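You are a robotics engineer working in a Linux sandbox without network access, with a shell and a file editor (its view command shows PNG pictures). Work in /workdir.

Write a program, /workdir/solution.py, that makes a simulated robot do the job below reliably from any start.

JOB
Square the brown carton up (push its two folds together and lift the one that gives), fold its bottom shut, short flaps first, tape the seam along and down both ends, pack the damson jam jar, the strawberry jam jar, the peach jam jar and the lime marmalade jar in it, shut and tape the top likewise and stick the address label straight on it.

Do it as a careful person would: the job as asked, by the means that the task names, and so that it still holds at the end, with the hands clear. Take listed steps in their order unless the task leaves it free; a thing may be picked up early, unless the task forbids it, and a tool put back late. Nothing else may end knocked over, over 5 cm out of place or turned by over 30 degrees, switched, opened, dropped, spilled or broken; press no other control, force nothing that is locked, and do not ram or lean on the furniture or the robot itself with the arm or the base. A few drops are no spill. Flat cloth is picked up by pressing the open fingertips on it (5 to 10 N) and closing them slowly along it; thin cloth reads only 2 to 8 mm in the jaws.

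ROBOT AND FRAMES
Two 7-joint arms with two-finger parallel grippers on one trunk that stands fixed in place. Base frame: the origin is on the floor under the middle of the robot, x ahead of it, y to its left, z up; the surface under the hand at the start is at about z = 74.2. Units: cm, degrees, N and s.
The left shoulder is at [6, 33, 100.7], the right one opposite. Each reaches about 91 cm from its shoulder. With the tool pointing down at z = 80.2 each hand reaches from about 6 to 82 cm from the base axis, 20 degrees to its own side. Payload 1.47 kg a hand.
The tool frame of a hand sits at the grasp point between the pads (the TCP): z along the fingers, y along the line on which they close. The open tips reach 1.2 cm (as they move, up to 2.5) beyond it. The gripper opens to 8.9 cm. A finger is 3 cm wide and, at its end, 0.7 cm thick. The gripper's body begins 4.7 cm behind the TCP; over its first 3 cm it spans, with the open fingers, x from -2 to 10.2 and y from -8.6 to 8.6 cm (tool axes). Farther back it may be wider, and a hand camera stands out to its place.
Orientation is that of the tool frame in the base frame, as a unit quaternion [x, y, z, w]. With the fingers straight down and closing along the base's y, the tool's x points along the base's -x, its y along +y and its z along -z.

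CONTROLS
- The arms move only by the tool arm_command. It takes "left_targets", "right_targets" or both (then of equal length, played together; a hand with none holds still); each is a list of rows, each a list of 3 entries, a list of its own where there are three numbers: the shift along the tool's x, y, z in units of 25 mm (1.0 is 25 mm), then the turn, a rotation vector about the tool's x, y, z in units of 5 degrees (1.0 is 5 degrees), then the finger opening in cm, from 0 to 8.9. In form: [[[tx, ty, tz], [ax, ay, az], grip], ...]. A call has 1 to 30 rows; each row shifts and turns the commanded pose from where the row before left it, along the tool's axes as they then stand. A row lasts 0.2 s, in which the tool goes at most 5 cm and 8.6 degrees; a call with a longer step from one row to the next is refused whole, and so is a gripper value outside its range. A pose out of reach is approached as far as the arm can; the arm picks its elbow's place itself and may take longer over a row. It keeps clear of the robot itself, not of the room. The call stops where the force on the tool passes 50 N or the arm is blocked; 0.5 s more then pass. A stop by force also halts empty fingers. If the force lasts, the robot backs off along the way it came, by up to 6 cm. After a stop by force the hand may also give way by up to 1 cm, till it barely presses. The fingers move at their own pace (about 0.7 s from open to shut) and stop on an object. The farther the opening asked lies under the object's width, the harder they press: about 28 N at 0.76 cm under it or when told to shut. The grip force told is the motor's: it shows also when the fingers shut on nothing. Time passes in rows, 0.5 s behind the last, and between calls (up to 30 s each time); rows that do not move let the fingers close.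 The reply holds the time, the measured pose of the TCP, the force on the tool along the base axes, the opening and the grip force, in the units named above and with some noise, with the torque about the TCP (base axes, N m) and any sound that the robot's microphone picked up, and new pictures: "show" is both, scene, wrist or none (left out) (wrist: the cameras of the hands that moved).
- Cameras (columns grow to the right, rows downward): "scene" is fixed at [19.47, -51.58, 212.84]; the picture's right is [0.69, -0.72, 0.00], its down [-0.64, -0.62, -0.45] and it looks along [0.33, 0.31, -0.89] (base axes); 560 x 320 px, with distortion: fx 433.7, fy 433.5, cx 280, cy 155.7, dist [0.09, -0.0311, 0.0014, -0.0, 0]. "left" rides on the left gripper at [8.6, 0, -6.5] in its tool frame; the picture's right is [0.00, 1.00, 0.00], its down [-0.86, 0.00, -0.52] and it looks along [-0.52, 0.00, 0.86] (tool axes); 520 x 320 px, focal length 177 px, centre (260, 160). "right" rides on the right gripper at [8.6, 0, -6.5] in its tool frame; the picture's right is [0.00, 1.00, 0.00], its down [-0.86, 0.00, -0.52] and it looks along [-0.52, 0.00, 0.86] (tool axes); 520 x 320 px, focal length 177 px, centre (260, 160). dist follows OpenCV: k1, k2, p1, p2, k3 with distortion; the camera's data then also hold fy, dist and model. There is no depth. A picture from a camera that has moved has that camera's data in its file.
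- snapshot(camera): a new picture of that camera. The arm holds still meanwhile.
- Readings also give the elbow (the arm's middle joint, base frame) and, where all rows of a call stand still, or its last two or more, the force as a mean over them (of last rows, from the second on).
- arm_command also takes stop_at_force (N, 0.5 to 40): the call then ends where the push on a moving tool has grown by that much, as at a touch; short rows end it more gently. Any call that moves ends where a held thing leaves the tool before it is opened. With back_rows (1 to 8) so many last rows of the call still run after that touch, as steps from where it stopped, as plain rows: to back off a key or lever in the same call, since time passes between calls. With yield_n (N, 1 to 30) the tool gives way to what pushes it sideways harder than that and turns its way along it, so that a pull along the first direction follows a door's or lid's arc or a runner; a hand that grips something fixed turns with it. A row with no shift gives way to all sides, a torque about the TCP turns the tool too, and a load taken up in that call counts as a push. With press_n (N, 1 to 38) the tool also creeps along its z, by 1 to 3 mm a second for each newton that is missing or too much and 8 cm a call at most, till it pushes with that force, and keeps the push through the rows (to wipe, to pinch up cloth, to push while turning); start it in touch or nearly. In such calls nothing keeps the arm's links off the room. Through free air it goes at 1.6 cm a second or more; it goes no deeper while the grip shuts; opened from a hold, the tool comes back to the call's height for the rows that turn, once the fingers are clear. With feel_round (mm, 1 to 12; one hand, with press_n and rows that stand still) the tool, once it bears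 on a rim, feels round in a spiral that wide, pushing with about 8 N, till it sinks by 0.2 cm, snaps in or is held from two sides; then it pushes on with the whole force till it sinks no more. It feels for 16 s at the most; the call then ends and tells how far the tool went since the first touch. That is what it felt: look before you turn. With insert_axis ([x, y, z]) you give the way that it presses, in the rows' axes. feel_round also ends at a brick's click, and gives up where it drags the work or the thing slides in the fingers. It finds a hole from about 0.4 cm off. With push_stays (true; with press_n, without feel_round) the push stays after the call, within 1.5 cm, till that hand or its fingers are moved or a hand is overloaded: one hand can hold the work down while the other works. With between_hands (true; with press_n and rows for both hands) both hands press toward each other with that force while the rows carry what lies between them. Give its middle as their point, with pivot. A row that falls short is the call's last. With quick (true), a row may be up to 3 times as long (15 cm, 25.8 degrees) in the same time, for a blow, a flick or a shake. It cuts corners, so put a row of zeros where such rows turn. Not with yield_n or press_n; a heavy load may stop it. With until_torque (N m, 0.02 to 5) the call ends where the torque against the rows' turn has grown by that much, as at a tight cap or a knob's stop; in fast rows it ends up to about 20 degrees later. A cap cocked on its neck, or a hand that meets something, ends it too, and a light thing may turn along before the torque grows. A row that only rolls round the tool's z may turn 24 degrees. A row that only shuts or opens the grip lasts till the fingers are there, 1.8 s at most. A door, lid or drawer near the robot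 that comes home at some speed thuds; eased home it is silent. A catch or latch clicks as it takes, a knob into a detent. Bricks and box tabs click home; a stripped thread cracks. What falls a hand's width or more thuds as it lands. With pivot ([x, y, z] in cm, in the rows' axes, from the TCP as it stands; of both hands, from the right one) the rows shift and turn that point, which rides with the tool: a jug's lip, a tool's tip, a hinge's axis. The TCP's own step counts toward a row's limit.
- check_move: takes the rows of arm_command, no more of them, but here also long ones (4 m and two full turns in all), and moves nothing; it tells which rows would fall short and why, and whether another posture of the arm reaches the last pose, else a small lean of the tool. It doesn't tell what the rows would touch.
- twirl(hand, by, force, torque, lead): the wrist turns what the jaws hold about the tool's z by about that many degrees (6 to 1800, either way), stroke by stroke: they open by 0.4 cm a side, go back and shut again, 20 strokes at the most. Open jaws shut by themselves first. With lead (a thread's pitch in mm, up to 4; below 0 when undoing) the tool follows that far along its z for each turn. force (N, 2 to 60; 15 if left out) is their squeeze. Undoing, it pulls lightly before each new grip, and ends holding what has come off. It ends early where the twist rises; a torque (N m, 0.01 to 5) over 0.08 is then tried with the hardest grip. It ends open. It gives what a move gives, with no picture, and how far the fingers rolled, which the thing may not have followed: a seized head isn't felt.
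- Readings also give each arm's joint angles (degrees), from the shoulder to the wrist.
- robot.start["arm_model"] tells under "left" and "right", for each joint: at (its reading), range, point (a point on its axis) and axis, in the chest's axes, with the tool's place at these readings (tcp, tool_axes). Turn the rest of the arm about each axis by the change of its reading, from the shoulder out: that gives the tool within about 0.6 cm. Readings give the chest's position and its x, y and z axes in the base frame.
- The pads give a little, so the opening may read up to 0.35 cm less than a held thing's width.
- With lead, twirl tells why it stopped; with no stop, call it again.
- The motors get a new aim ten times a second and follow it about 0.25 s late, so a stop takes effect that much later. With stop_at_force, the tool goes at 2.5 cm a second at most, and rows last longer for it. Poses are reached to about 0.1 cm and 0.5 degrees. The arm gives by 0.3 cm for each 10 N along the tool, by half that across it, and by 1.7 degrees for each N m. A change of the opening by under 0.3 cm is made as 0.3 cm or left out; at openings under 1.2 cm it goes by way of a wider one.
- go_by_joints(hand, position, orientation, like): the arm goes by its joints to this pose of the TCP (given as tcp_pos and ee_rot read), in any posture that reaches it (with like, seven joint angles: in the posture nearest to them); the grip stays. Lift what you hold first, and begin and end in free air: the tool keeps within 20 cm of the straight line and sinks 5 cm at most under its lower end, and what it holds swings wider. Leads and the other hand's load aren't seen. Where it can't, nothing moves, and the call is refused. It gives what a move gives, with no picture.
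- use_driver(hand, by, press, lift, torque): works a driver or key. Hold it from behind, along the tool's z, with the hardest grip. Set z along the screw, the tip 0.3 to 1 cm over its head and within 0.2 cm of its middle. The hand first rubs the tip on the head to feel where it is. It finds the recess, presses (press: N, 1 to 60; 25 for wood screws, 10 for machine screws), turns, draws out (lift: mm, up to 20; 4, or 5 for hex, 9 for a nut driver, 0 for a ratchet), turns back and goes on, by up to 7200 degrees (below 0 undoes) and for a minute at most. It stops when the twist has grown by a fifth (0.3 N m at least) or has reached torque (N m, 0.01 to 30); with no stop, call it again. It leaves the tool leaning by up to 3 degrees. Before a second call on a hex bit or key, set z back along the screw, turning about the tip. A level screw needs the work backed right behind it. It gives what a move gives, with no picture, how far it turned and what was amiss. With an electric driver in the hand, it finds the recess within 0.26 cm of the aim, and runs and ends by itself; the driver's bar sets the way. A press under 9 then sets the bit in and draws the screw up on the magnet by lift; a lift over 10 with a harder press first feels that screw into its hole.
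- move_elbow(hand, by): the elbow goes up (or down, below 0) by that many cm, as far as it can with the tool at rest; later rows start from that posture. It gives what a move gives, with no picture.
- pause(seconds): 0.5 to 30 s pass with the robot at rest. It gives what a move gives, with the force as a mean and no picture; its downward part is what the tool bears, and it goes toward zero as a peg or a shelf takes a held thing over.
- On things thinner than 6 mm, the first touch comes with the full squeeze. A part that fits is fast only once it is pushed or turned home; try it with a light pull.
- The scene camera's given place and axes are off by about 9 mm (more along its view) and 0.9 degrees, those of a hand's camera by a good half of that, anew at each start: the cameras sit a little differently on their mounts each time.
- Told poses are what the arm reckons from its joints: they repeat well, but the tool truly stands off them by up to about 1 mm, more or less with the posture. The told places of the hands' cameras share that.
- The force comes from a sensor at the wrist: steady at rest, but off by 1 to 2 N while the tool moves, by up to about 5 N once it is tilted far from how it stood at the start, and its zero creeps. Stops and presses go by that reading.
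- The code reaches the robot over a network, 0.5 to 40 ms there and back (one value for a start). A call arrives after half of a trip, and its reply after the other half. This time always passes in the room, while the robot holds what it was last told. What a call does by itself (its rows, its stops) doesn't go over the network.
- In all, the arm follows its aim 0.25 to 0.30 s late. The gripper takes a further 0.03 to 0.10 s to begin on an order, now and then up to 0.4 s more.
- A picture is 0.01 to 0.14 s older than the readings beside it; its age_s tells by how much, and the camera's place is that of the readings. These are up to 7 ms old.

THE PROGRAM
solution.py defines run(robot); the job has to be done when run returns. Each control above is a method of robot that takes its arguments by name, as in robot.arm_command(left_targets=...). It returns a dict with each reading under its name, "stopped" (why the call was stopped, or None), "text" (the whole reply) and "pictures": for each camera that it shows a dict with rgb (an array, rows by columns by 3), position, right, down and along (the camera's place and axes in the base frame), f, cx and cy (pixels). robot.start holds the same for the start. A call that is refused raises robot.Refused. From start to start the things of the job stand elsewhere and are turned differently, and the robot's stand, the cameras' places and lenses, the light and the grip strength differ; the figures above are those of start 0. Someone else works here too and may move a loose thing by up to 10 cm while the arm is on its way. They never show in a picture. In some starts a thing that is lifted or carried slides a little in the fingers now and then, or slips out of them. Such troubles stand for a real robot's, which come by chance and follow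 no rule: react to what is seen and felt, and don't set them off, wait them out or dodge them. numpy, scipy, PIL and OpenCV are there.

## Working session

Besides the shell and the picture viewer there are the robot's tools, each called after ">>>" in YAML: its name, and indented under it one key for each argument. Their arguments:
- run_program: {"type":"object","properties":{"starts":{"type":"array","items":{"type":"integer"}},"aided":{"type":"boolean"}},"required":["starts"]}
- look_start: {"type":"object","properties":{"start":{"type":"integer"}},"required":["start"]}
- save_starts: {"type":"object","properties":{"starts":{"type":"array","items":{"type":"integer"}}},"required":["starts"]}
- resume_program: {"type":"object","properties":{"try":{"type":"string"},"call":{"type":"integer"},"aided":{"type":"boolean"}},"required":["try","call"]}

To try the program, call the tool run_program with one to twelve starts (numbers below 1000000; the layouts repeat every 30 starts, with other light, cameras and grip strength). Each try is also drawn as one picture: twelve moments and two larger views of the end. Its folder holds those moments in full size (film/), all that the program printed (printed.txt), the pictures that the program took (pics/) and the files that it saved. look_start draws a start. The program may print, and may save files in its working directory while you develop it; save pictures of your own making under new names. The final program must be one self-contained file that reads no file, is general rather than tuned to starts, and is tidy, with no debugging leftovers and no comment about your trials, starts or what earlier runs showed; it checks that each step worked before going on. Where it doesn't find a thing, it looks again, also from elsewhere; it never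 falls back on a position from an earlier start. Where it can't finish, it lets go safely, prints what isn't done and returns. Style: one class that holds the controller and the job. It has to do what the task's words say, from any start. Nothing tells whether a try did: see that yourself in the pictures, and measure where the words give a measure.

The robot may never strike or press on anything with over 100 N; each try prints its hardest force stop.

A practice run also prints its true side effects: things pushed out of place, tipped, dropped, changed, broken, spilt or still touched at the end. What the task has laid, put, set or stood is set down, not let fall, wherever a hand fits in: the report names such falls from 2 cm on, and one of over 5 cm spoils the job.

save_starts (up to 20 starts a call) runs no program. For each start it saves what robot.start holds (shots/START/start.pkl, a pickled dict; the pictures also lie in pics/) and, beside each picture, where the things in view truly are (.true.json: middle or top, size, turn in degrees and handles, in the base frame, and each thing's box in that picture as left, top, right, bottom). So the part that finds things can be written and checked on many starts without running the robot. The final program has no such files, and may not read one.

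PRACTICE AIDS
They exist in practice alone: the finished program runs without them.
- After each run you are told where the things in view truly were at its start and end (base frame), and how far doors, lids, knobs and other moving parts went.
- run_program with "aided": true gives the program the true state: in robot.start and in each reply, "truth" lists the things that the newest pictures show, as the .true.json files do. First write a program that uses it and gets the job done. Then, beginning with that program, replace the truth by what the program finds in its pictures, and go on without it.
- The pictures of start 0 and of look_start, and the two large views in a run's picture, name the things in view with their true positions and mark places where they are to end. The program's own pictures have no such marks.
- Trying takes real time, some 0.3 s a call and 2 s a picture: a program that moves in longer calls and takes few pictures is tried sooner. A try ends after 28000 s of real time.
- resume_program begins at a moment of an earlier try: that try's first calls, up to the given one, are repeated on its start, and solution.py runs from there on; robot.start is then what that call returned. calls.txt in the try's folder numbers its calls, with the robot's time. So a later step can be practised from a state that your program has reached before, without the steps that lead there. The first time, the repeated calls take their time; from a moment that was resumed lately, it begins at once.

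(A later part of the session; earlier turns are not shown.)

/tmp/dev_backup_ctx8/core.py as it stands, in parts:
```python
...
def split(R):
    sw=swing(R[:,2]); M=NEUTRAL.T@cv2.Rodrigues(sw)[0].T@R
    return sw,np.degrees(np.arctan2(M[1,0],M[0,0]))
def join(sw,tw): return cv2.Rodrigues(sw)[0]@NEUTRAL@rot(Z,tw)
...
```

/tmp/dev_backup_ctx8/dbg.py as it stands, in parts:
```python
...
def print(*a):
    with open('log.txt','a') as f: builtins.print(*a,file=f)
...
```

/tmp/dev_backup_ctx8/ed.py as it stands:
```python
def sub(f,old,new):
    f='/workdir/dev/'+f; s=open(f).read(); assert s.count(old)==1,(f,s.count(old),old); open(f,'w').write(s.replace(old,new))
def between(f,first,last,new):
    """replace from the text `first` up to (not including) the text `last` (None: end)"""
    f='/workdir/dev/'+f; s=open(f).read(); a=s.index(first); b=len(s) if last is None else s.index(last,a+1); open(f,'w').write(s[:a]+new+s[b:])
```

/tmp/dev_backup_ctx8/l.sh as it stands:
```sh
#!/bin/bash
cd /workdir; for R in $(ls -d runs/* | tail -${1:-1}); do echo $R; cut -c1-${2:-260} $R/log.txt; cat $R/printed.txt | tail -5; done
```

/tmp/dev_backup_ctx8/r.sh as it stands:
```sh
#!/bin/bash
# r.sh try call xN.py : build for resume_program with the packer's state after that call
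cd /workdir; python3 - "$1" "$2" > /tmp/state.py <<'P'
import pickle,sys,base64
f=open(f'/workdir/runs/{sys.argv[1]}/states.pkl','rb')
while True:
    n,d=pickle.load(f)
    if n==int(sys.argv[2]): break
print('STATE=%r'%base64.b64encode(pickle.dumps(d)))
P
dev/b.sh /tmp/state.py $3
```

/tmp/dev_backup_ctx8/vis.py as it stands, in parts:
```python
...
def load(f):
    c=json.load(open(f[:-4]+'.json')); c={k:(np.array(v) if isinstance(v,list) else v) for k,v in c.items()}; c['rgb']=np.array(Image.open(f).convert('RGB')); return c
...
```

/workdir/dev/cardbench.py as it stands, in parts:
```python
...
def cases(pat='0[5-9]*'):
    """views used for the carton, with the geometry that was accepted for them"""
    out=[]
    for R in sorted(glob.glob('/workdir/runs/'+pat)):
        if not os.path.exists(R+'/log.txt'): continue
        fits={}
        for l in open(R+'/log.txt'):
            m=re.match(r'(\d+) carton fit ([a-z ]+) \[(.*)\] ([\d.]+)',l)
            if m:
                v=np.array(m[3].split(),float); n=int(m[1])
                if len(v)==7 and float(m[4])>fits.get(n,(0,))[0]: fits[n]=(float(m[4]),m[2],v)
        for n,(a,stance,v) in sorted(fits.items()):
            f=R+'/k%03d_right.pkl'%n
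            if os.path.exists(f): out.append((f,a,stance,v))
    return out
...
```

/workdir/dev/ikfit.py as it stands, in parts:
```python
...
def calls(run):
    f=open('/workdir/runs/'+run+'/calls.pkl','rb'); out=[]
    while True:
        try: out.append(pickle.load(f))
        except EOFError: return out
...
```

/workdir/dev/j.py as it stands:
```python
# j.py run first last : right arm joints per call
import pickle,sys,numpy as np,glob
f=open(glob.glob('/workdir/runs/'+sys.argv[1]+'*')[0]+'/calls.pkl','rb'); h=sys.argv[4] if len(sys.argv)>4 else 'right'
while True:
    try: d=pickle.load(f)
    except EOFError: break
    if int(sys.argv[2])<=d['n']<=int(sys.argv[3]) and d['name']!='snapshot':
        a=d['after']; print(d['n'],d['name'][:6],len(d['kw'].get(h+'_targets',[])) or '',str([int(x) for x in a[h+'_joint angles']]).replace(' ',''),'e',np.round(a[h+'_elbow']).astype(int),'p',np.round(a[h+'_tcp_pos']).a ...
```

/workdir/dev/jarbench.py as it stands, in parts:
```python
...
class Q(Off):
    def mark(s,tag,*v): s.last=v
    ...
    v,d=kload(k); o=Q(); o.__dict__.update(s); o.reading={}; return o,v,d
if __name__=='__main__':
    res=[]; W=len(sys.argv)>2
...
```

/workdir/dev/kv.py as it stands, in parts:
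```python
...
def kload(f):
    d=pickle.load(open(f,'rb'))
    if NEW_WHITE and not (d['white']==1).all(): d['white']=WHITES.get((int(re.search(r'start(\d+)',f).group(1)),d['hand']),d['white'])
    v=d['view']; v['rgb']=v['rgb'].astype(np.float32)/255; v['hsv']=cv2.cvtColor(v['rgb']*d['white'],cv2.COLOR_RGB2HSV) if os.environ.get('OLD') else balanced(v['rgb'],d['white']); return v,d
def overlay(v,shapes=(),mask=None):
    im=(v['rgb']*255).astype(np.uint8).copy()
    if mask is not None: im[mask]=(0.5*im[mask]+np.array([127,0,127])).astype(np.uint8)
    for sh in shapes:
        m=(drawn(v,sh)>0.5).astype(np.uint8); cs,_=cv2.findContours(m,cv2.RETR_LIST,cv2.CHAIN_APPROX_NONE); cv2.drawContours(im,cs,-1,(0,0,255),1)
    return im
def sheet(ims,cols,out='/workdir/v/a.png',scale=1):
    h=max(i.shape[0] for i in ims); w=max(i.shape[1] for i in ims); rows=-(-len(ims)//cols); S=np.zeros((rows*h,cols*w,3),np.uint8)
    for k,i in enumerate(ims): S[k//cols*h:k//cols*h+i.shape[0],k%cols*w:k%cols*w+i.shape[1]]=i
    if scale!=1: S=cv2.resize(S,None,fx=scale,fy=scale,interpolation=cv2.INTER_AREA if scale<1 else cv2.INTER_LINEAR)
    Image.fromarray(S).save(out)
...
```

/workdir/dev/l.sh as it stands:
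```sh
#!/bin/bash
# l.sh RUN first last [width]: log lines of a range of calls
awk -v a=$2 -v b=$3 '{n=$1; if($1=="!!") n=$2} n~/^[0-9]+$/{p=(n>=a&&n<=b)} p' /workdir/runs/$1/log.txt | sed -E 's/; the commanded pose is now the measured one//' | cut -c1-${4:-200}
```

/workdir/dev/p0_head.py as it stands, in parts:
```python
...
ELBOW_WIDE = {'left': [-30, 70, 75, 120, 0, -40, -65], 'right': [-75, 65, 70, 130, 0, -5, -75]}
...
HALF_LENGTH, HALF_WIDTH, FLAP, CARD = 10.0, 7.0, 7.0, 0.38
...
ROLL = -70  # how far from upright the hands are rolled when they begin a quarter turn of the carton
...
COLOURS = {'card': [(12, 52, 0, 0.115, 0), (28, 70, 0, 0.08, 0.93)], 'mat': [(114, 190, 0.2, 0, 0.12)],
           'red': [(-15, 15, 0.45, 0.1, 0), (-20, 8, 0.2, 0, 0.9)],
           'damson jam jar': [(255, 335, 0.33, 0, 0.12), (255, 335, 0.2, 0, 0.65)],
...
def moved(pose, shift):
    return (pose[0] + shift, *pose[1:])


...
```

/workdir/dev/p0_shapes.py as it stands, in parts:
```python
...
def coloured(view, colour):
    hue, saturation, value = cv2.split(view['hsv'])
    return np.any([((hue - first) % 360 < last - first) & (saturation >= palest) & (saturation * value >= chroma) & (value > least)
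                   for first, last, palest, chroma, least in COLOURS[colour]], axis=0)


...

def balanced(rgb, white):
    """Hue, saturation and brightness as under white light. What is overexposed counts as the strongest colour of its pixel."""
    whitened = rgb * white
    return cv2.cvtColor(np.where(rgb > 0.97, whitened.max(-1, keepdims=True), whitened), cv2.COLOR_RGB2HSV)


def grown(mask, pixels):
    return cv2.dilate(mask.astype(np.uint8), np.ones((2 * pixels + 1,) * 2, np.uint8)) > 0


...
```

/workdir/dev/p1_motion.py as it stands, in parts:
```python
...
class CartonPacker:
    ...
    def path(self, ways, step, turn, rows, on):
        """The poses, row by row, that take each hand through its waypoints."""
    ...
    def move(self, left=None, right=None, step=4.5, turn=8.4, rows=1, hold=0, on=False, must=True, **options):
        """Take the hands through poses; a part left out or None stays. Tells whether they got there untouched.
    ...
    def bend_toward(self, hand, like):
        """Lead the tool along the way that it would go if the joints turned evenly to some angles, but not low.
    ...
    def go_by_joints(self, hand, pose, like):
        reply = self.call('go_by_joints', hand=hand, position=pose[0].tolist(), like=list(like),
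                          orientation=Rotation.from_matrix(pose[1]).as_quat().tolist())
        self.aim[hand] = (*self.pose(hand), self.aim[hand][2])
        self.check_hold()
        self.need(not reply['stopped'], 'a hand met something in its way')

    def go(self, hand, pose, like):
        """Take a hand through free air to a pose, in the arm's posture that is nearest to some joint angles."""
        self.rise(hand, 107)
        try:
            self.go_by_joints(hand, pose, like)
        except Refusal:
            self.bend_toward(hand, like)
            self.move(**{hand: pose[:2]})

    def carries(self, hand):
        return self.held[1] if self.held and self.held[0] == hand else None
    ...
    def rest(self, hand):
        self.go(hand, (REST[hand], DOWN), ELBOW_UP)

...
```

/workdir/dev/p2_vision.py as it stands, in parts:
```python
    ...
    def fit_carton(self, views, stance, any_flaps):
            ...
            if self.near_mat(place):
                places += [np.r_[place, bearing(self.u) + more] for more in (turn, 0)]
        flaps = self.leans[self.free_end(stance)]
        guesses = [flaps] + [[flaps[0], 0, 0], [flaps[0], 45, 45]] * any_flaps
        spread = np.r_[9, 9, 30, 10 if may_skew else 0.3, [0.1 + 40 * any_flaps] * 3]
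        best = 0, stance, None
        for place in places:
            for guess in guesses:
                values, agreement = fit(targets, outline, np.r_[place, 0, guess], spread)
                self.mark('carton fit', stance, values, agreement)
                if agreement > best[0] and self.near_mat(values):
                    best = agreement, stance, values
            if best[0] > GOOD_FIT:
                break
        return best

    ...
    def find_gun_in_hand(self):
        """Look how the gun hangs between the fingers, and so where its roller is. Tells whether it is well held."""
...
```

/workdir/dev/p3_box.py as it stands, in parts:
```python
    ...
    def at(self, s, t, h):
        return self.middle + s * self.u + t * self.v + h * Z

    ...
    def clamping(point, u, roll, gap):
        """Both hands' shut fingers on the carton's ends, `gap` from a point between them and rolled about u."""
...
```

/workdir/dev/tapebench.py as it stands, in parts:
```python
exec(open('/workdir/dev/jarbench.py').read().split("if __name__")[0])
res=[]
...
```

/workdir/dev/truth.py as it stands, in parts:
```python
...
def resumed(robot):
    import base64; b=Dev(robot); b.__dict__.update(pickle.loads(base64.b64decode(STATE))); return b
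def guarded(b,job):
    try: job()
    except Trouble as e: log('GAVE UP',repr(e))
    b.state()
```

```bash
cd /workdir && python3 - <<'E'
import pickle,numpy as np,glob,re,os
np.set_printoptions(precision=1,suppress=True,linewidth=200)
for log in sorted(glob.glob('/workdir/runs/*/log.txt')):
    run=os.path.dirname(log); L=open(log).read().split('\n')
    for i,l in enumerate(L):
        if 'jar slipped out' in l and l[0].isdigit():
            n=int(l.split()[0]); name=re.search(r'the (\w+)',l).group(1)
            print(run[14:],n,name)
            if os.path.exists(run+'/calls.pkl'):
                f=open(run+'/calls.pkl','rb')
                while True:
                    try: c=pickle.load(f)
                    except EOFError: break
                    if n-2<=c['n']<=n+1 and c['name']=='arm_command':
                        h='left' if 'left_targets' in c['kw'] else 'right'; a=c['after']
                        print('   ',c['n'],h,len(c['kw'][h+'_targets']),a['clock'],a[h+'_tcp_pos'],a[h+'_gripper_width'],(a['stopped'] or '')[:18],a.get('heard'))
            for m in L[i+1:i+60]:
                if ('fit '+name in m and 'None' not in m) or ('lid '+name in m and float(m.split()[-1])>0.5): print('   then',m[:80]); break
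E
```

```text
059_start0 301 peach
    299 right 2 561.6 [58.12, 6.76, 78.65] 7.2  None
    300 right 1 563.3 [58.11, 6.78, 78.65] 4.96  None
    301 right 4 564.8 [58.07, 6.74, 88.2] 0.84 stopped in row 4 ( None
    302 left 1 565.5 [37.99, 36.0, 112.01] 6.12  None
   then 311 fit peach jam jar [56.61  8.28] 0.86
065_start80 280 strawberry
    278 right 2 511.0 [59.08, -4.73, 78.63] 7.21  None
    279 right 1 512.7 [59.08, -4.72, 78.63] 5.0  None
    280 right 4 514.1 [59.05, -4.7, 88.16] 0.0 stopped in row 4 ( None
    281 left 1 514.9 [38.03, 36.02, 112.06] 3.0  None
   then 290 fit strawberry jam jar [58.58 -6.06] 0.74
067_start40 318 strawberry
    316 right 1 595.6 [54.09, 15.34, 78.7] 7.15  None
    317 right 1 597.4 [54.11, 15.33, 78.74] 4.93  None
    318 right 4 598.8 [54.11, 15.3, 88.28] 0.44 stopped in row 4 ( None
    319 left 1 600.0 [38.02, 35.97, 111.98] 8.89  None
   then 328 fit strawberry jam jar [52.94 15.22] 0.89
067_start40 382 peach
    380 right 2 700.2 [57.16, 12.26, 78.68] 7.15  None
    381 right 1 701.9 [57.16, 12.24, 78.65] 4.95  None
    382 right 4 703.3 [57.15, 12.21, 88.09] 0.0 stopped in row 4 ( None
    383 left 1 705.0 [37.97, 36.0, 111.99] 8.89  None
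   then 392 fit peach jam jar [57.52 11.6 ] 0.93
073_start120 337 peach
    335 left 1 605.7 [49.32, 25.33, 78.79] 4.97  None
    336 left 4 607.2 [49.27, 25.32, 88.27] 1.22 stopped in row 4 ( None
    337 left 1 607.9 [49.28, 25.32, 88.27] 0.0  None
    338 left 4 609.2 [49.34, 25.34, 101.96] 0.0  None
   then 347 fit peach jam jar [49.8  27.63] 0.73
076_start170 415 lime
    413 right 1 765.7 [59.6, 1.32, 78.68] 4.97  None
    414 right 4 767.3 [59.59, 1.38, 88.24] 2.73 stopped in row 4 ( None
    415 right 1 768.9 [59.58, 1.27, 88.1] 0.0  None
    416 left 1 769.9 [37.98, 36.02, 111.98] 8.88  None
   then 425 fit lime marmalade jar [58.16  2.45] 0.89
076_start178 581 lime
    579 right 1 991.8 [67.7, -8.82, 78.75] 7.2  None
    580 right 1 994.3 [67.7, -8.79, 78.76] 4.99  None
    581 right 4 995.7 [67.6, -8.67, 88.09] 0.31 stopped in row 4 ( None
    582 left 1 996.9 [38.03, 36.0, 111.95] 8.89  None
   then 591 fit lime marmalade jar [67.46 -8.45] 0.91
083_start189 317 damson
    315 right 1 573.0 [48.48, 8.48, 78.76] 4.97  None
    316 right 4 574.4 [48.43, 8.46, 88.22] 4.97  None
    317 right 15 575.5 [48.46, 8.33, 97.9] 0.0 stopped in row 4 ( thud
    318 left 1 576.3 [38.02, 35.99, 111.99] 8.88  crash
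```

```bash
cd /workdir && cat > /tmp/a.py <<'E'
exec(open('/workdir/dev/kv.py').read())
ims=[]
for f in ('083_start209/k147','083_start209/k151','080_start1018/k451'):
    v,d=kload('/workdir/runs/%s_right.pkl'%f); ims+=[overlay(v),overlay(v,mask=coloured(v,'red'))]; print(d['white'])
sheet(ims,2)
E
python3 /tmp/a.py; python3 dev/j.py 083_start181 232 285 left | cut -c1-170
```

```text
[0.91 1.   1.11]
[0.91 1.   1.11]
[0.93 1.   1.09]
233 arm_co 3 [-24,55,86,97,-39,46,63] e [ 30  38 117] p [ 52 -13 102] F [0 1 0] 
234 arm_co 2 [-23,52,89,92,-35,52,62] e [ 30  37 118] p [ 52 -13 107] F [0 1 0] 
235 go_by_  [-8,-29,2,119,1,90,-6] e [ -4  31 129] p [ 38  36 112] F [0 1 0] 
236 arm_co  [-8,-29,2,119,1,90,-6] e [ -4  31 129] p [ 38  36 112] F [0 0 0] 
238 go_by_  [-53,36,107,134,32,-30,-45] e [ 20  43 125] p [ 53  -3 114] F [-1  1  0] 
239 go_by_  [-53,36,107,134,32,-30,-45] e [ 20  43 125] p [ 53  -3 114] F [-1  1  0] 
240 arm_co 5 [-20,63,74,132,6,-55,-48] e [ 33  38 112] p [54 -8 95] F [-1  1  0] 
241 arm_co 3 [-14,76,64,127,-6,-60,-48] e [ 35  36 105] p [54 -9 86] F [-1  1  0] 
242 arm_co 3 [-11,76,64,124,-4,-60,-48] e [ 35  34 105] p [ 54 -10  86] F [-1  1  0] 
243 arm_co 8 [-9,76,64,122,-3,-60,-48] e [ 35  33 105] p [ 54 -11  86] F [-3 11  1] 
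244 arm_co 14 [0,43,37,89,36,49,11] e [ 29  30 119] p [ 57 -10  90] F [ 0 12  0] 
245 arm_co 4 [0,50,36,90,37,43,6] e [ 31  30 116] p [ 56 -10  83] F [ 0 10  0] 
246 arm_co 3 [0,50,36,90,37,43,5] e [ 31  30 116] p [ 56 -10  83] F [-1 12  6] 
248 arm_co 3 [-1,50,37,92,37,43,4] e [ 31  30 116] p [ 56 -10  82] F [0 1 1] 
249 arm_co 4 [-16,15,50,114,52,38,-6] e [ 18  32 128] p [51 -6 99] F [-1  0  0] 
250 arm_co 2 [-17,8,49,108,49,49,2] e [ 14  32 129] p [ 51  -6 107] F [-1  0  0] 
251 go_by_  [-8,-29,1,119,1,90,-6] e [ -4  32 129] p [ 38  36 112] F [0 0 0] 
252 arm_co  [-8,-29,2,119,0,90,-6] e [ -4  32 129] p [ 38  36 112] F [0 0 0] 
253 go_by_  [-8,-29,2,119,0,90,-6] e [ -4  32 129] p [ 38  36 112] F [0 1 0] 
254 arm_co  [-8,-29,2,119,0,90,-6] e [ -4  32 129] p [ 38  36 112] F [0 0 0] 
257 arm_co 9 [1,0,9,103,2,109,-27] e [ 11  32 130] p [ 38  26 105] F [0 1 1] 
258 arm_co 9 [6,14,18,101,12,133,-53] e [ 18  30 128] p [ 28  18 105] F [0 0 1] 
259 arm_co 19 [-1,21,43,118,3,143,-113] e [ 20  30 126] p [ 19  21 105] F [-1  1  1] 
260 arm_co 9 [-3,7,43,99,12,112,-114] e [ 14  30 129] p [ 29   7 105] F [0 0 1] 
261 arm_co 12 [-1,6,41,99,13,36,-114] e [ 14  30 129] p [ 55  -9 114] F [-1  1  0] 
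262 arm_co 12 [-1,7,42,99,13,-40,-114] e [ 14  30 129] p [ 59   0 145] F [-2  2 -1] 
263 arm_co 17 [0,0,20,135,-46,-41,46] e [ 11  31 130] p [ 52  -2 111] F [-1  1  0] 
264 arm_co  [0,0,20,135,-46,-41,46] e [ 11  31 130] p [ 52  -2 111] F [-1  1  0] 
265 go_by_  [0,0,20,135,-46,-41,46] e [ 11  31 130] p [ 52  -2 111] F [-1  1  0] 
266 arm_co 5 [15,35,20,134,-17,-62,7] e [ 26  26 122] p [52 -7 92] F [-1  2  0] 
267 arm_co 3 [17,47,19,128,-16,-68,2] e [ 29  24 117] p [52 -8 87] F [-1  1 -1] stopped in row 3 (left hand): 
268 arm_co 4 [11,20,24,135,-17,-51,14] e [ 20  28 126] p [ 52  -8 102] F [-1  1 -1] 
269 arm_co 1 [11,20,24,135,-17,-51,14] e [ 20  28 126] p [ 52  -8 102] F [-1  1 -1] 
270 arm_co 2 [8,12,25,133,-21,-44,22] e [ 17  29 128] p [ 52  -8 107] F [-1  2 -1] 
271 go_by_  [-6,-29,0,119,0,89,-5] e [ -4  32 129] p [ 38  36 112] F [0 1 0] 
272 arm_co  [-6,-29,0,119,0,90,-5] e [ -4  32 129] p [ 38  36 112] F [0 0 0] 
273 arm_co  [-6,-29,0,119,0,90,-5] e [ -4  32 129] p [ 38  36 112] F [0 0 0] 
274 arm_co  [-6,-29,0,119,0,90,-5] e [ -4  32 129] p [ 38  36 112] F [0 0 0] 
275 go_by_  [-6,-29,0,119,0,90,-5] e [ -4  32 129] p [ 38  36 112] F [0 0 0] 
276 arm_co  [-6,-29,0,119,0,90,-5] e [ -4  32 129] p [ 38  36 112] F [0 0 0] 
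278 go_by_  [-54,42,107,139,26,-32,-45] e [ 21  45 123] p [ 52  -2 111] F [-1  1 -1] 
279 arm_co  [-54,42,107,139,26,-32,-45] e [ 21  45 123] p [ 52  -2 111] F [-1  1  0] 
280 go_by_  [-54,42,107,139,26,-32,-45] e [ 21  45 123] p [ 52  -2 111] F [-1  1  0] 
281 arm_co 5 [-23,68,72,136,0,-56,-50] e [ 34  39 110] p [52 -7 93] F [-1  1  0] 
282 arm_co 3 [-17,81,62,129,-12,-59,-51] e [ 35  37 102] p [52 -8 83] F [-1  1  0] 
283 arm_co 3 [-14,81,62,126,-10,-59,-51] e [ 36  36 102] p [ 52 -10  83] F [-1  1  0] 
284 arm_co 8 [-12,82,62,125,-9,-60,-50] e [ 36  35 102] p [ 52 -10  83] F [-1 10  1] 
285 arm_co 15 [0,46,36,85,34,49,13] e [ 30  30 118] p [ 58 -10  89] F [ 0 11  0] 
```

View /workdir/v/a.png

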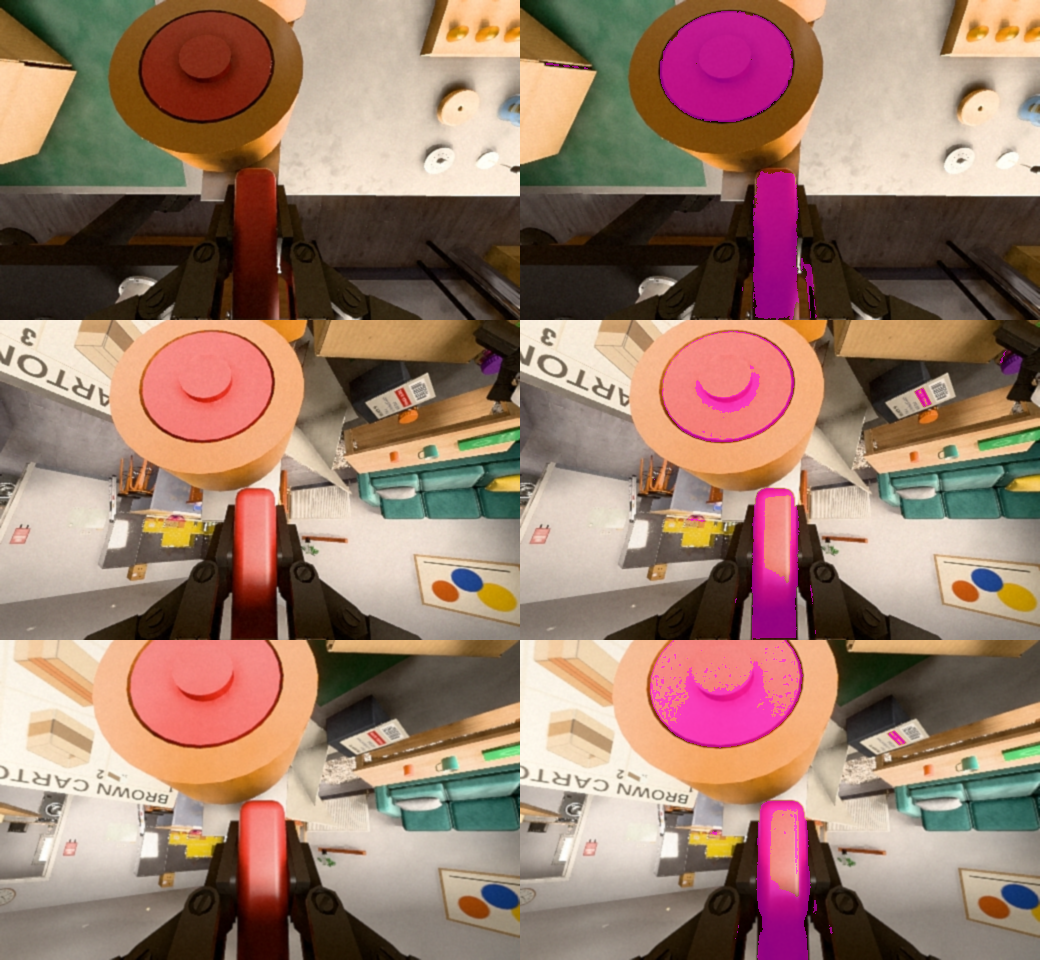

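```bash
cd /workdir && python3 - <<'E'
exec(open('/workdir/dev/ed.py').read())
between('p0_shapes.py','def balanced(','def grown(','''def balanced(rgb, white):
    """Hue and saturation as under white light, and brightness. An overexposed colour counts as its pixel's strongest."""
    whitened = rgb * white
    hsv = cv2.cvtColor(np.where(rgb > 0.97, whitened.max(-1, keepdims=True), whitened), cv2.COLOR_RGB2HSV)
    return np.dstack([hsv[..., :2], rgb.max(-1)])


''')
sub('p0_head.py',"(-20, 8, 0.2, 0, 0.9)]","(-20, 8, 0.2, 0, 0.8)]")
E
cat > dev/gunbench.py <<'E'
exec(open('/workdir/dev/jarbench.py').read().split("if __name__")[0])
from multiprocessing import Pool
cv2.setNumThreads(1)
C=[]
for run in sorted(glob.glob('/workdir/runs/'+sys.argv[1])):
    if not os.path.exists(run+'/log.txt'): continue
    for l in open(run+'/log.txt'):
        if ' gun in hand [' in l:
            f=run+'/k%03d_right.pkl'%int(l.split()[0])
            if os.path.exists(f): C.append((f,np.array(l[l.index('[')+1:l.index(']')].split(),float),float(l.split()[-1])))
def one(c):
    v,d=kload(c[0]); o=Q(); o.view=lambda h:v; o.pose=lambda h:d['pose']; ok=o.find_gun_in_hand(); return ok,o.last
R=Pool().map(one,C); print(len(R),'agreement',np.percentile([r[1][1] for r in R],[0,2,10,50]))
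for c,r in zip(C,R):
    if not r[0] or r[1][1]<0.92: print(c[0][14:],c[1],c[2],r)
E
python3 dev/gunbench.py '0[78][0356]*'
cat > dev/x2.py <<'E'
def run(robot):
    b=resumed(robot)
    def job():
        pose=b.clamping(b.at(0,-2.5,1.5)+28*Z,b.u,ROLL,HALF_LENGTH+CARD+8)['left']
        for name,off in (('same',0),('same',0),('same',0),('up',2*Z),('x',2*X),('y',2*Y),('down',-2*Z),('-x',-2*X),('same',0)):
            try:
                b.go_by_joints('left',moved(pose,off),ELBOW_WIDE['left']); b.mark('ok '+name); b.rest('left')
            except Refusal: b.mark('refused '+name)
    guarded(b,job)
E
grep -n "^25[3-7] " runs/083_start181/calls.txt; dev/r.sh 083_start181 255 dev/x2.py
```

```text
199 agreement [0.95 0.96 0.97 0.98]
253:253 450.0 s go_by_joints
254:254 451.6 s arm_command
255:255 451.6 s snapshot
256:256 454.9 s arm_command
257:257 457.2 s arm_command
```

>>> resume_program:
  try: "083_start181"
  call: 255
  aided: true

```text
start 181: the program ran to its end; ended at 516 s after 19 calls; force stops 0; side effects: none; picture: runs/084_start181/film.png
truly, at the start (base frame, cm): brown carton middle [55.0, -16.0, 74.4], turned -90.0 degrees; damson jam jar middle [42.0, 15.0, 77.1], turned 100.0 degrees; brown carton inside top [51.0, -16.0, 81.5], turned -90.0 degrees; strawberry jam jar middle [50.8, 21.0, 77.1], turned 45.0 degrees; peach jam jar middle [43.5, 6.2, 77.1], turned -52.0 degrees; lime marmalade jar middle [57.2, 4.9, 77.1], turned -112.0 degrees; address label middle [66.0, 8.0, 81.5], turned -90.0 degrees; brown carton back bottom flap middle [46.9, -30.0, 75.3], turned to 0.0 degrees (shut 90.0, open 0.0); brown carton front bottom flap middle [46.9, -16.0, 74.4], turned to 0.0 degrees (shut 90.0, open 0.0);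 brown carton left bottom flap middle [47.3, -13.0, 75.0], turned to 0.0 degrees (shut 90.0, open 0.0); brown carton back wall middle [55.0, -30.0, 75.3], turned to 178.0 degrees (shut 90.0, open 0.0); brown carton left wall middle [55.0, -13.0, 75.0], turned to 2.0 degrees (shut 90.0, open 0.0); brown carton left top flap middle [62.7, -13.0, 75.0], turned to 0.0 degrees (shut 90.0, open 0.0); brown carton back top flap middle [63.1, -30.0, 75.3], turned to 0.0 degrees (shut 90.0, open 0.0); brown carton front top flap middle [63.1, -16.0, 74.4], turned to 0.0 degrees (shut 90.0, open 0.0); label feeder middle [68.6, 8.0, 77.7], turned -90.0 degrees
truly, at the end (base frame, cm): brown carton middle [55.7, -22.6, 88.7], turned -89.0 degrees; damson jam jar middle [42.0, 15.0, 77.1], turned 100.0 degrees; brown carton inside top [59.6, -22.5, 81.6], turned -89.0 degrees; strawberry jam jar middle [50.8, 21.0, 77.1], turned 45.0 degrees; peach jam jar middle [43.5, 6.2, 77.1], turned -52.0 degrees; lime marmalade jar middle [57.2, 4.9, 77.1], turned -112.0 degrees; address label middle [66.0, 8.0, 81.5], turned -90.0 degrees; brown carton front top flap middle [47.6, -22.8, 88.8], turned to -0.8 degrees (shut 90.0, open 0.0); brown carton left top flap middle [47.8, -12.8, 81.5], turned to -0.0 degrees (shut 90.0, open 0.0); brown carton right top flap middle [48.1, -33.2, 81.6], turned to -0.0 degrees (shut 90.0, open 0.0); brown carton front bottom flap middle [60.2, -22.5, 85.2], turned to 90.1 degrees (shut 90.0, open 0.0); brown carton left wall middle [55.5, -12.6, 81.5], turned to 88.0 degrees (shut 90.0, open 0.0); brown carton right wall middle [55.9, -33.0, 81.6], turned to 88.0 degrees (shut 90.0, open 0.0); brown carton left bottom flap middle [59.8, -16.1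, 81.7], turned to 89.8 degrees (shut 90.0, open 0.0); brown carton back top flap middle [47.6, -23.2, 74.4], turned to 0.5 degrees (shut 90.0, open 0.0); brown carton back bottom flap middle [60.3, -23.0, 77.9], turned to 90.1 degrees (shut 90.0, open 0.0)
truly, parts that move: brown carton back bottom flap turns from 90 (shut) to 0 (open) degrees: 0 at the start, -1.3 to 90.3 on the way, 90.1 at the end; brown carton front bottom flap turns from 90 (shut) to 0 (open) degrees: 0 at the start, -0.2 to 90.3 on the way, 90.1 at the end; brown carton left bottom flap turns from 90 (shut) to 0 (open) degrees: 0 at the start, 0 to 102.1 on the way, 89.8 at the end; brown carton back wall turns from 90 (shut) to 0 (open) degrees: 178 at the start, 45 to 178 on the way, 92 at the end; brown carton left wall turns from 90 (shut) to 0 (open) degrees: 2 at the start, 2 to 135 on the way, 88 at the end; brown carton left top flap turns from 90 (shut) to 0 (open) degrees: 0 at the start, 0 to 0 on the way, -0 at the end; brown carton back top flap turns from 90 (shut) to 0 (open) degrees: 0 at the start, -0.3 to 2.2 on the way, 0.5 at the end; brown carton front top flap turns from 90 (shut) to 0 (open) degrees: 0 at the start, -0.8 to 0.8 on the way, -0.8 at the end
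```

```bash
cd /workdir && sed -E 's/ F\[[^ ]* w[0-9.]* / /g' runs/084_start181/log.txt | cut -c1-150; cat runs/084_start181/calls.txt | tail -16
```

```text
256 ok same L[-18.8,-2.0,29.3] [-54,41,107,140,25,-32,-44] R[-1.2,-11.4,15.2] [-2,-39,25,160,-3,24,24]
258 ok same L[-18.8,-1.9,29.3] [-54,42,106,139,25,-32,-45] R[-1.2,-11.4,15.2] [-2,-39,25,160,-3,24,24]
260 ok same L[-18.8,-2.0,29.3] [-55,41,107,140,25,-31,-44] R[-1.2,-11.4,15.2] [-2,-39,25,160,-3,24,24]
262 ok up L[-18.8,-1.9,31.3] [-58,38,110,138,27,-28,-43] R[-1.2,-11.4,15.2] [-2,-39,25,160,-3,24,24]
264 ok x L[-18.8,0.0,29.2] [-52,42,103,136,24,-30,-45] R[-1.2,-11.5,15.2] [-2,-39,25,160,-3,24,24]
266 ok y L[-20.9,-1.9,29.3] [-60,42,109,142,22,-30,-43] R[-1.2,-11.5,15.2] [-2,-39,25,160,-3,24,24]
268 ok down L[-18.9,-1.9,27.4] [-51,44,103,141,23,-35,-45] R[-1.2,-11.5,15.2] [-2,-39,25,160,-3,24,24]
270 ok -x L[-18.8,-4.0,29.3] [-57,41,110,143,26,-33,-44] R[-1.2,-11.4,15.2] [-2,-39,25,160,-3,24,24]
272 ok same L[-18.8,-2.0,29.3] [-54,42,107,140,25,-32,-44] R[-1.2,-11.4,15.2] [-2,-39,25,160,-3,24,24]
      ft=-0.8 lt=-0.0 rt=-0.0 fbo=90.1 lw=88.0 rw=88.0 lbo=89.8 bat=0.5 babo=90.1 | bc[-0.0,0.1,7.1] lw[-10.0,0.1,-0.1] rw[10.4,0.2,0.0] -89.0
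259 466.2 s go_by_joints
260 469.6 s go_by_joints
261 472.9 s go_by_joints
262 476.6 s go_by_joints
263 480.6 s go_by_joints
264 483.9 s go_by_joints
265 487.0 s go_by_joints
266 491.0 s go_by_joints
267 494.1 s go_by_joints
268 497.9 s go_by_joints
269 501.1 s go_by_joints
270 504.3 s go_by_joints
271 507.9 s go_by_joints
272 512.2 s go_by_joints
273 515.5 s go_by_joints
274 515.5 s snapshot
```

```bash
cd /workdir && python3 - <<'E'
exec(open('/workdir/dev/ed.py').read())
sub('p1_motion.py',"""        try:
            self.go_by_joints(hand, pose, like)
        except Refusal:
            self.bend_toward(hand, like)
            self.move(**{hand: pose[:2]})
""","""        for higher in (0, 1, 2):
            with contextlib.suppress(Refusal):
                return self.go_by_joints(hand, moved(pose, higher * Z), like)
        self.bend_toward(hand, like)
        self.move(**{hand: pose[:2]})
""")
E
python3 dev/j.py 083_start195 308 330 left | cut -c1-170; dev/l.sh 083_start195 305 330 | grep -v "None 0" | cut -c1-120
```

```text
308 arm_co 20 [28,30,17,106,27,-6,-35] e [ 22  22 124] p [ 60 -14  94] F [0 0 1] 
309 arm_co 3 [32,40,13,95,25,-5,-34] e [ 24  20 120] p [ 63 -17  90] F [0 0 0] 
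310 arm_co 1 [32,40,13,95,25,-5,-34] e [ 25  20 120] p [ 63 -17  90] F [0 0 0] 
311 arm_co 20 [-9,71,60,80,38,24,-43] e [ 35  33 107] p [ 67 -13  87] F [-3 -3  2] 
313 pause  [-9,71,60,80,38,24,-43] e [ 35  33 107] p [ 67 -13  87] F [-3 -3  2] 
314 arm_co 9 [5,49,43,91,28,3,-40] e [ 30  27 117] p [ 65 -15  90] F [ 0 -1  4] 
315 arm_co 1 [6,49,42,92,28,2,-40] e [ 30  27 117] p [ 65 -15  90] F [0 0 0] 
316 arm_co 5 [-23,29,63,114,39,8,-48] e [ 23  35 125] p [60 -5 98] F [0 0 0] 
317 arm_co 2 [-25,18,62,108,37,20,-38] e [ 18  34 128] p [ 60  -5 107] F [0 0 0] 
318 go_by_  [-8,-29,1,119,1,90,-6] e [ -4  31 129] p [ 38  36 112] F [0 0 0] 
319 arm_co  [-8,-29,1,119,1,90,-6] e [ -4  31 129] p [ 38  36 112] F [0 0 1] 
321 arm_co 15 [62,6,-16,135,175,32,-174] e [ 11  27 129] p [45 -8 92] F [0 1 0] 
323 arm_co 4 [100,1,-54,133,174,24,-175] e [ 10  29 130] p [45 -8 96] F [0 0 1] 
324 go_by_  [-7,-29,1,119,0,90,-6] e [ -4  32 129] p [ 38  36 112] F [0 0 1] 
326 arm_co  [-7,-29,1,119,0,90,-6] e [ -4  32 129] p [ 38  36 112] F [0 0 1] 
328 arm_co  [-7,-29,1,119,0,90,-6] e [ -4  32 129] p [ 38  36 112] F [0 0 1] 
329 arm_co  [-7,-29,1,119,0,90,-6] e [ -4  32 129] p [ 38  36 112] F [0 0 1] 
330 arm_co  [-7,-29,1,119,0,90,-6] e [ -4  32 129] p [ 38  36 112] F [0 0 1] 
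307 carton fit upright [ 61.45 -26.01 -47.42   0.28   0.34   0.32   0.31] 0.94
      true [61.8,-26.1,78.9] -47.0 wall 89.4
310 pinched L[-4.0,7.2,9.5] F[-0.2,0.6,0.5] w0.3 [32,40,13,95,25,-5,-34] R[-0.2,-4.2,9.6] F[0.4,-0.1,0.6] w0.0 [-11,9,15
311 splayed L[-4.0,10.9,6.8] F[-0.0,-3.9,2.0] w0.3 [-9,71,60,80,38,24,-43] R[0.1,-11.6,7.7] F[-0.8,2.8,4.6] w0.0 [-15,1,
      bat=-58.7 ft=-62.6 baw=90.6 lt=0.0 rt=-0.0 lw=89.4 fbo=90.0 babo=90.0 lbo=89.7 | bc[0.1,6.3,-0.3] baw[0.2,-8.1,-0.
  !! 323  ['left hand out of reach, approached as far as the arm can: row 2 (row 2: joint 5, 7 at its end (1 is at the s
324 carton fit upright [ 61.29 -26.22 -47.78  -0.59   1.49 -31.01 -23.95] 0.93
324 carton fit upright [ 61.31 -26.19 -47.71  -0.52   1.67 -30.08 -22.48] 0.93
324 carton fit upright [ 61.98 -25.33 -38.48   0.34   3.07 -37.66 -16.95] 0.87
      flaps back top flap=-32.8 left top flap=0.0 front top flap=-27.2 right top flap=-0.0 left bottom flap=89.7 back bo
      true [61.5,-26.2,78.9] -47.8 wall 89.4
325 DONE opening it wide L[-61.7,24.7,31.5] F[-0.3,-0.2,0.7] w8.9 [-7,-29,1,119,0,90,-6] R[-4.6,-4.9,31.1] F[0.4,-0.4,0.
327 fit damson jam jar [63.47 12.11] 0.91
327 fit lime marmalade jar [59.81  0.56] 0.92
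330 jar gripped L[-61.7,24.6,31.5] F[-0.2,-0.1,0.6] w8.9 [-7,-29,1,119,0,90,-6] R[-27.2,28.2,-2.5] F[0.2,-0.6,2.6] w5.0 
```

```bash
cd /workdir && cat > dev/limits.py <<'E'
import pickle,numpy as np,glob,sys,os
lo=np.array([-175,-116,-175,-3,-175,-95,-175]); hi=np.array([175,118,175,165,175,178,175])
for run in sorted(glob.glob('/workdir/runs/'+sys.argv[1])):
    if not os.path.exists(run+'/calls.pkl'): continue
    marks=[(int(l.split()[0]),' '.join(l.split(' L[')[0].split()[1:4])) for l in open(run+'/log.txt') if l[0].isdigit()]
    f=open(run+'/calls.pkl','rb'); last={}
    while True:
        try: c=pickle.load(f)
        except Exception: break
        for h in ('left','right'):
            q=np.array(c['after'].get(h+'_joint angles',[0]*7)); m=np.minimum(q-lo,hi-q); m[3]+=12
            if m.min()<float(sys.argv[2]) and c['n']>8 and last.get(h,-99)<c['n']-12:
                last[h]=c['n']; prev=[t for n,t in marks if n<=c['n']][-1:]
                print(run[14:],c['n'],h,'J%d'%(m.argmin()+1),np.int32(q),prev)
E
python3 dev/limits.py '08[03]*' 16 | cut -c1-130 | awk '{k=$3" "$4; n[k]++; if(n[k]<=9) print} END{for(k in n) print k, n[k]}'
```

```text
080_start1008 9 left J4 [0 0 0 0 0 0 0] []
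080_start1008 9 right J4 [0 0 0 0 0 0 0] []
080_start1008 27 left J4 [0 0 0 0 0 0 0] ['carton fit flat']
080_start1008 27 right J4 [0 0 0 0 0 0 0] ['carton fit flat']
080_start1008 55 left J4 [0 0 0 0 0 0 0] ['released']
080_start1008 55 right J4 [0 0 0 0 0 0 0] ['released']
080_start1008 69 left J4 [0 0 0 0 0 0 0] ['down']
080_start1008 69 right J4 [0 0 0 0 0 0 0] ['down']
080_start1008 84 left J4 [0 0 0 0 0 0 0] ['carton fit on']
080_start1008 84 right J4 [0 0 0 0 0 0 0] ['carton fit on']
080_start1008 97 left J4 [0 0 0 0 0 0 0] ['carton fit on']
080_start1008 97 right J4 [0 0 0 0 0 0 0] ['carton fit on']
080_start1008 110 left J4 [0 0 0 0 0 0 0] ['carton fit on']
080_start1008 110 right J4 [0 0 0 0 0 0 0] ['carton fit on']
080_start1008 133 left J4 [0 0 0 0 0 0 0] ['shut']
080_start1008 133 right J4 [0 0 0 0 0 0 0] ['shut']
080_start1008 148 left J4 [0 0 0 0 0 0 0] ['gun in hand']
080_start1008 148 right J4 [0 0 0 0 0 0 0] ['gun in hand']
083_start193 480 right J5 [-33 -53  84 139 159  -1  20] ['roll -11.8 -0.8']
083_start205 224 left J7 [  7  23  41 113 -71  19 159] ['carton fit on']
083_start205 237 left J7 [  8  23  41 113 -73  19 160] ['on lid']
083_start207 218 left J7 [  9  24  41 111 -70  22 159] ['carton fit on']
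left J4 502
left J7 3
right J4 504
right J5 1
```

```bash
cd /workdir && sed -i "s/        for h in ('left','right'):/        for h in ('left','right') if 'left_joint angles' in c['after'] else ():/" dev/limits.py; python3 dev/limits.py '08[03]*' 16 | cut -c1-130 | awk '{k=$3" "$4; n[k]++; if(n[k]<=14) print} END{for(k in n) print k, n[k]}'
```

```text
080_start1008 13 right J4 [ 33 -52 -81 161  14   0 -72] []
080_start1008 56 right J4 [  0 -34  -3 161   5  16  -9] ['released']
080_start1008 100 left J7 [  39    3    8  125  172   19 -174] ['carton fit on']
080_start1008 230 left J5 [ 120   53  -71  126  174   39 -124] ['tape [0.43 0.43']
080_start1008 278 right J4 [ -2 -36   0 161   4  20  -5] ['down']
080_start1008 319 left J7 [  47    8    0  131  173   31 -175] ['splayed']
080_start1018 65 right J4 [  2 -27  -6 162   6   1 -10] ['released']
080_start1018 227 left J5 [ 110   44  -63  123  174   38 -136] ['tape [0.26 0.28']
080_start1018 314 left J7 [  46   13   -2  125  166   29 -169] ['splayed']
080_start1018 561 left J5 [  48   26   -4  129  175   50 -175] ['tape [0.31 0.31']
080_start1038 13 right J4 [ 35 -52 -80 161  21  -2 -78] []
080_start1038 217 left J5 [ 120   48  -70  130  175   41 -130] ['tape [0.29 0.29']
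080_start1038 261 right J4 [ -2 -36   0 161   4  19  -5] ['down']
080_start1038 302 left J7 [  49    8   -2  132  173   31 -175] ['splayed']
080_start173 12 left J4 [-51 -26  84 161  -1 -14  36] []
080_start173 265 right J4 [  0 -44  34 161  -2  27  32] ['down']
080_start178 53 right J4 [  2 -27  -7 161   5   1  -9] ['released']
080_start178 222 left J5 [  96   31  -49  124  174   39 -152] ['tape [0.36 0.35']
080_start178 313 left J7 [  45   13   -1  125  165   29 -169] ['splayed']
080_start178 533 left J7 [  48   27   -4  129  175   50 -175] ['tape [0.43 0.39']
080_start183 11 left J4 [-44 -35  87 161   2 -13  44] []
080_start183 299 left J1 [ 172  -40 -118  150   16  -69  -38] ['splayed']
080_start183 505 left J1 [ 175  -76 -122  136    0  -83  -59] ['tape [0.33 0.29']
083_start189 12 left J4 [-28 -50  85 161  -8 -10  76] []
083_start189 14 right J4 [ 25 -51 -80 162  14   7 -72] []
083_start189 57 right J4 [ -1 -35  -4 161   4  19  -8] ['released']
083_start189 216 left J1 [ 175  -75 -108  134   11  -78  -69] ['tape [0.23 0.23']
083_start189 267 right J4 [ -2 -41   2 161   3  31  -2] ['carton fit lying']
083_start193 12 left J4 [-60 -34  92 161  -4 -31  49] []
083_start193 14 right J4 [ 60 -40 -88 161  -2 -18 -39] []
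083_start193 253 right J4 [ -7 -31  22 161  -4   7  19] ['down']
083_start193 294 left J1 [ 170  -43 -117  146   14  -66  -41] ['splayed']
083_start193 480 right J5 [-33 -53  84 139 159  -1  20] ['roll -11.8 -0.8']
083_start193 521 left J1 [ 175  -78 -120  133    0  -80  -61] ['tape [0.29 0.29']
083_start195 69 right J4 [ -2 -33  -1 161   9  15 -11] ['released']
083_start195 228 left J1 [ 175  -71 -110  133   10  -74  -65] ['tape [0.39 0.39']
083_start195 321 left J5 [  62    6  -16  135  175   32 -174] ['splayed']
083_start202 305 left J1 [ 169  -42 -117  146   14  -66  -40] ['splayed']
083_start202 516 right J6 [-43  33  75 109  51 -80  51] ['cut']
083_start202 539 left J1 [ 175  -76 -121  133    1  -81  -59] ['tape [0.41 0.39']
083_start205 224 left J7 [  7  23  41 113 -71  19 159] ['carton fit on']
083_start205 237 left J7 [  8  23  41 113 -73  19 160] ['on lid']
083_start207 218 left J7 [  9  24  41 111 -70  22 159] ['carton fit on']
083_start207 536 left J1 [ 162   20 -118  154    0  -37   17] ['tape [0.38 0.34']
083_start209 746 left J1 [ 174  -41 -117  149   16  -69  -39] ['splayed']
083_start209 1088 left J1 [ 175  -82 -118  137    0  -87  -65] ['tape [0.37 0.28']
right J6 1
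left J4 4
left J5 6
left J7 9
left J1 11
right J4 27
right J5 1
```

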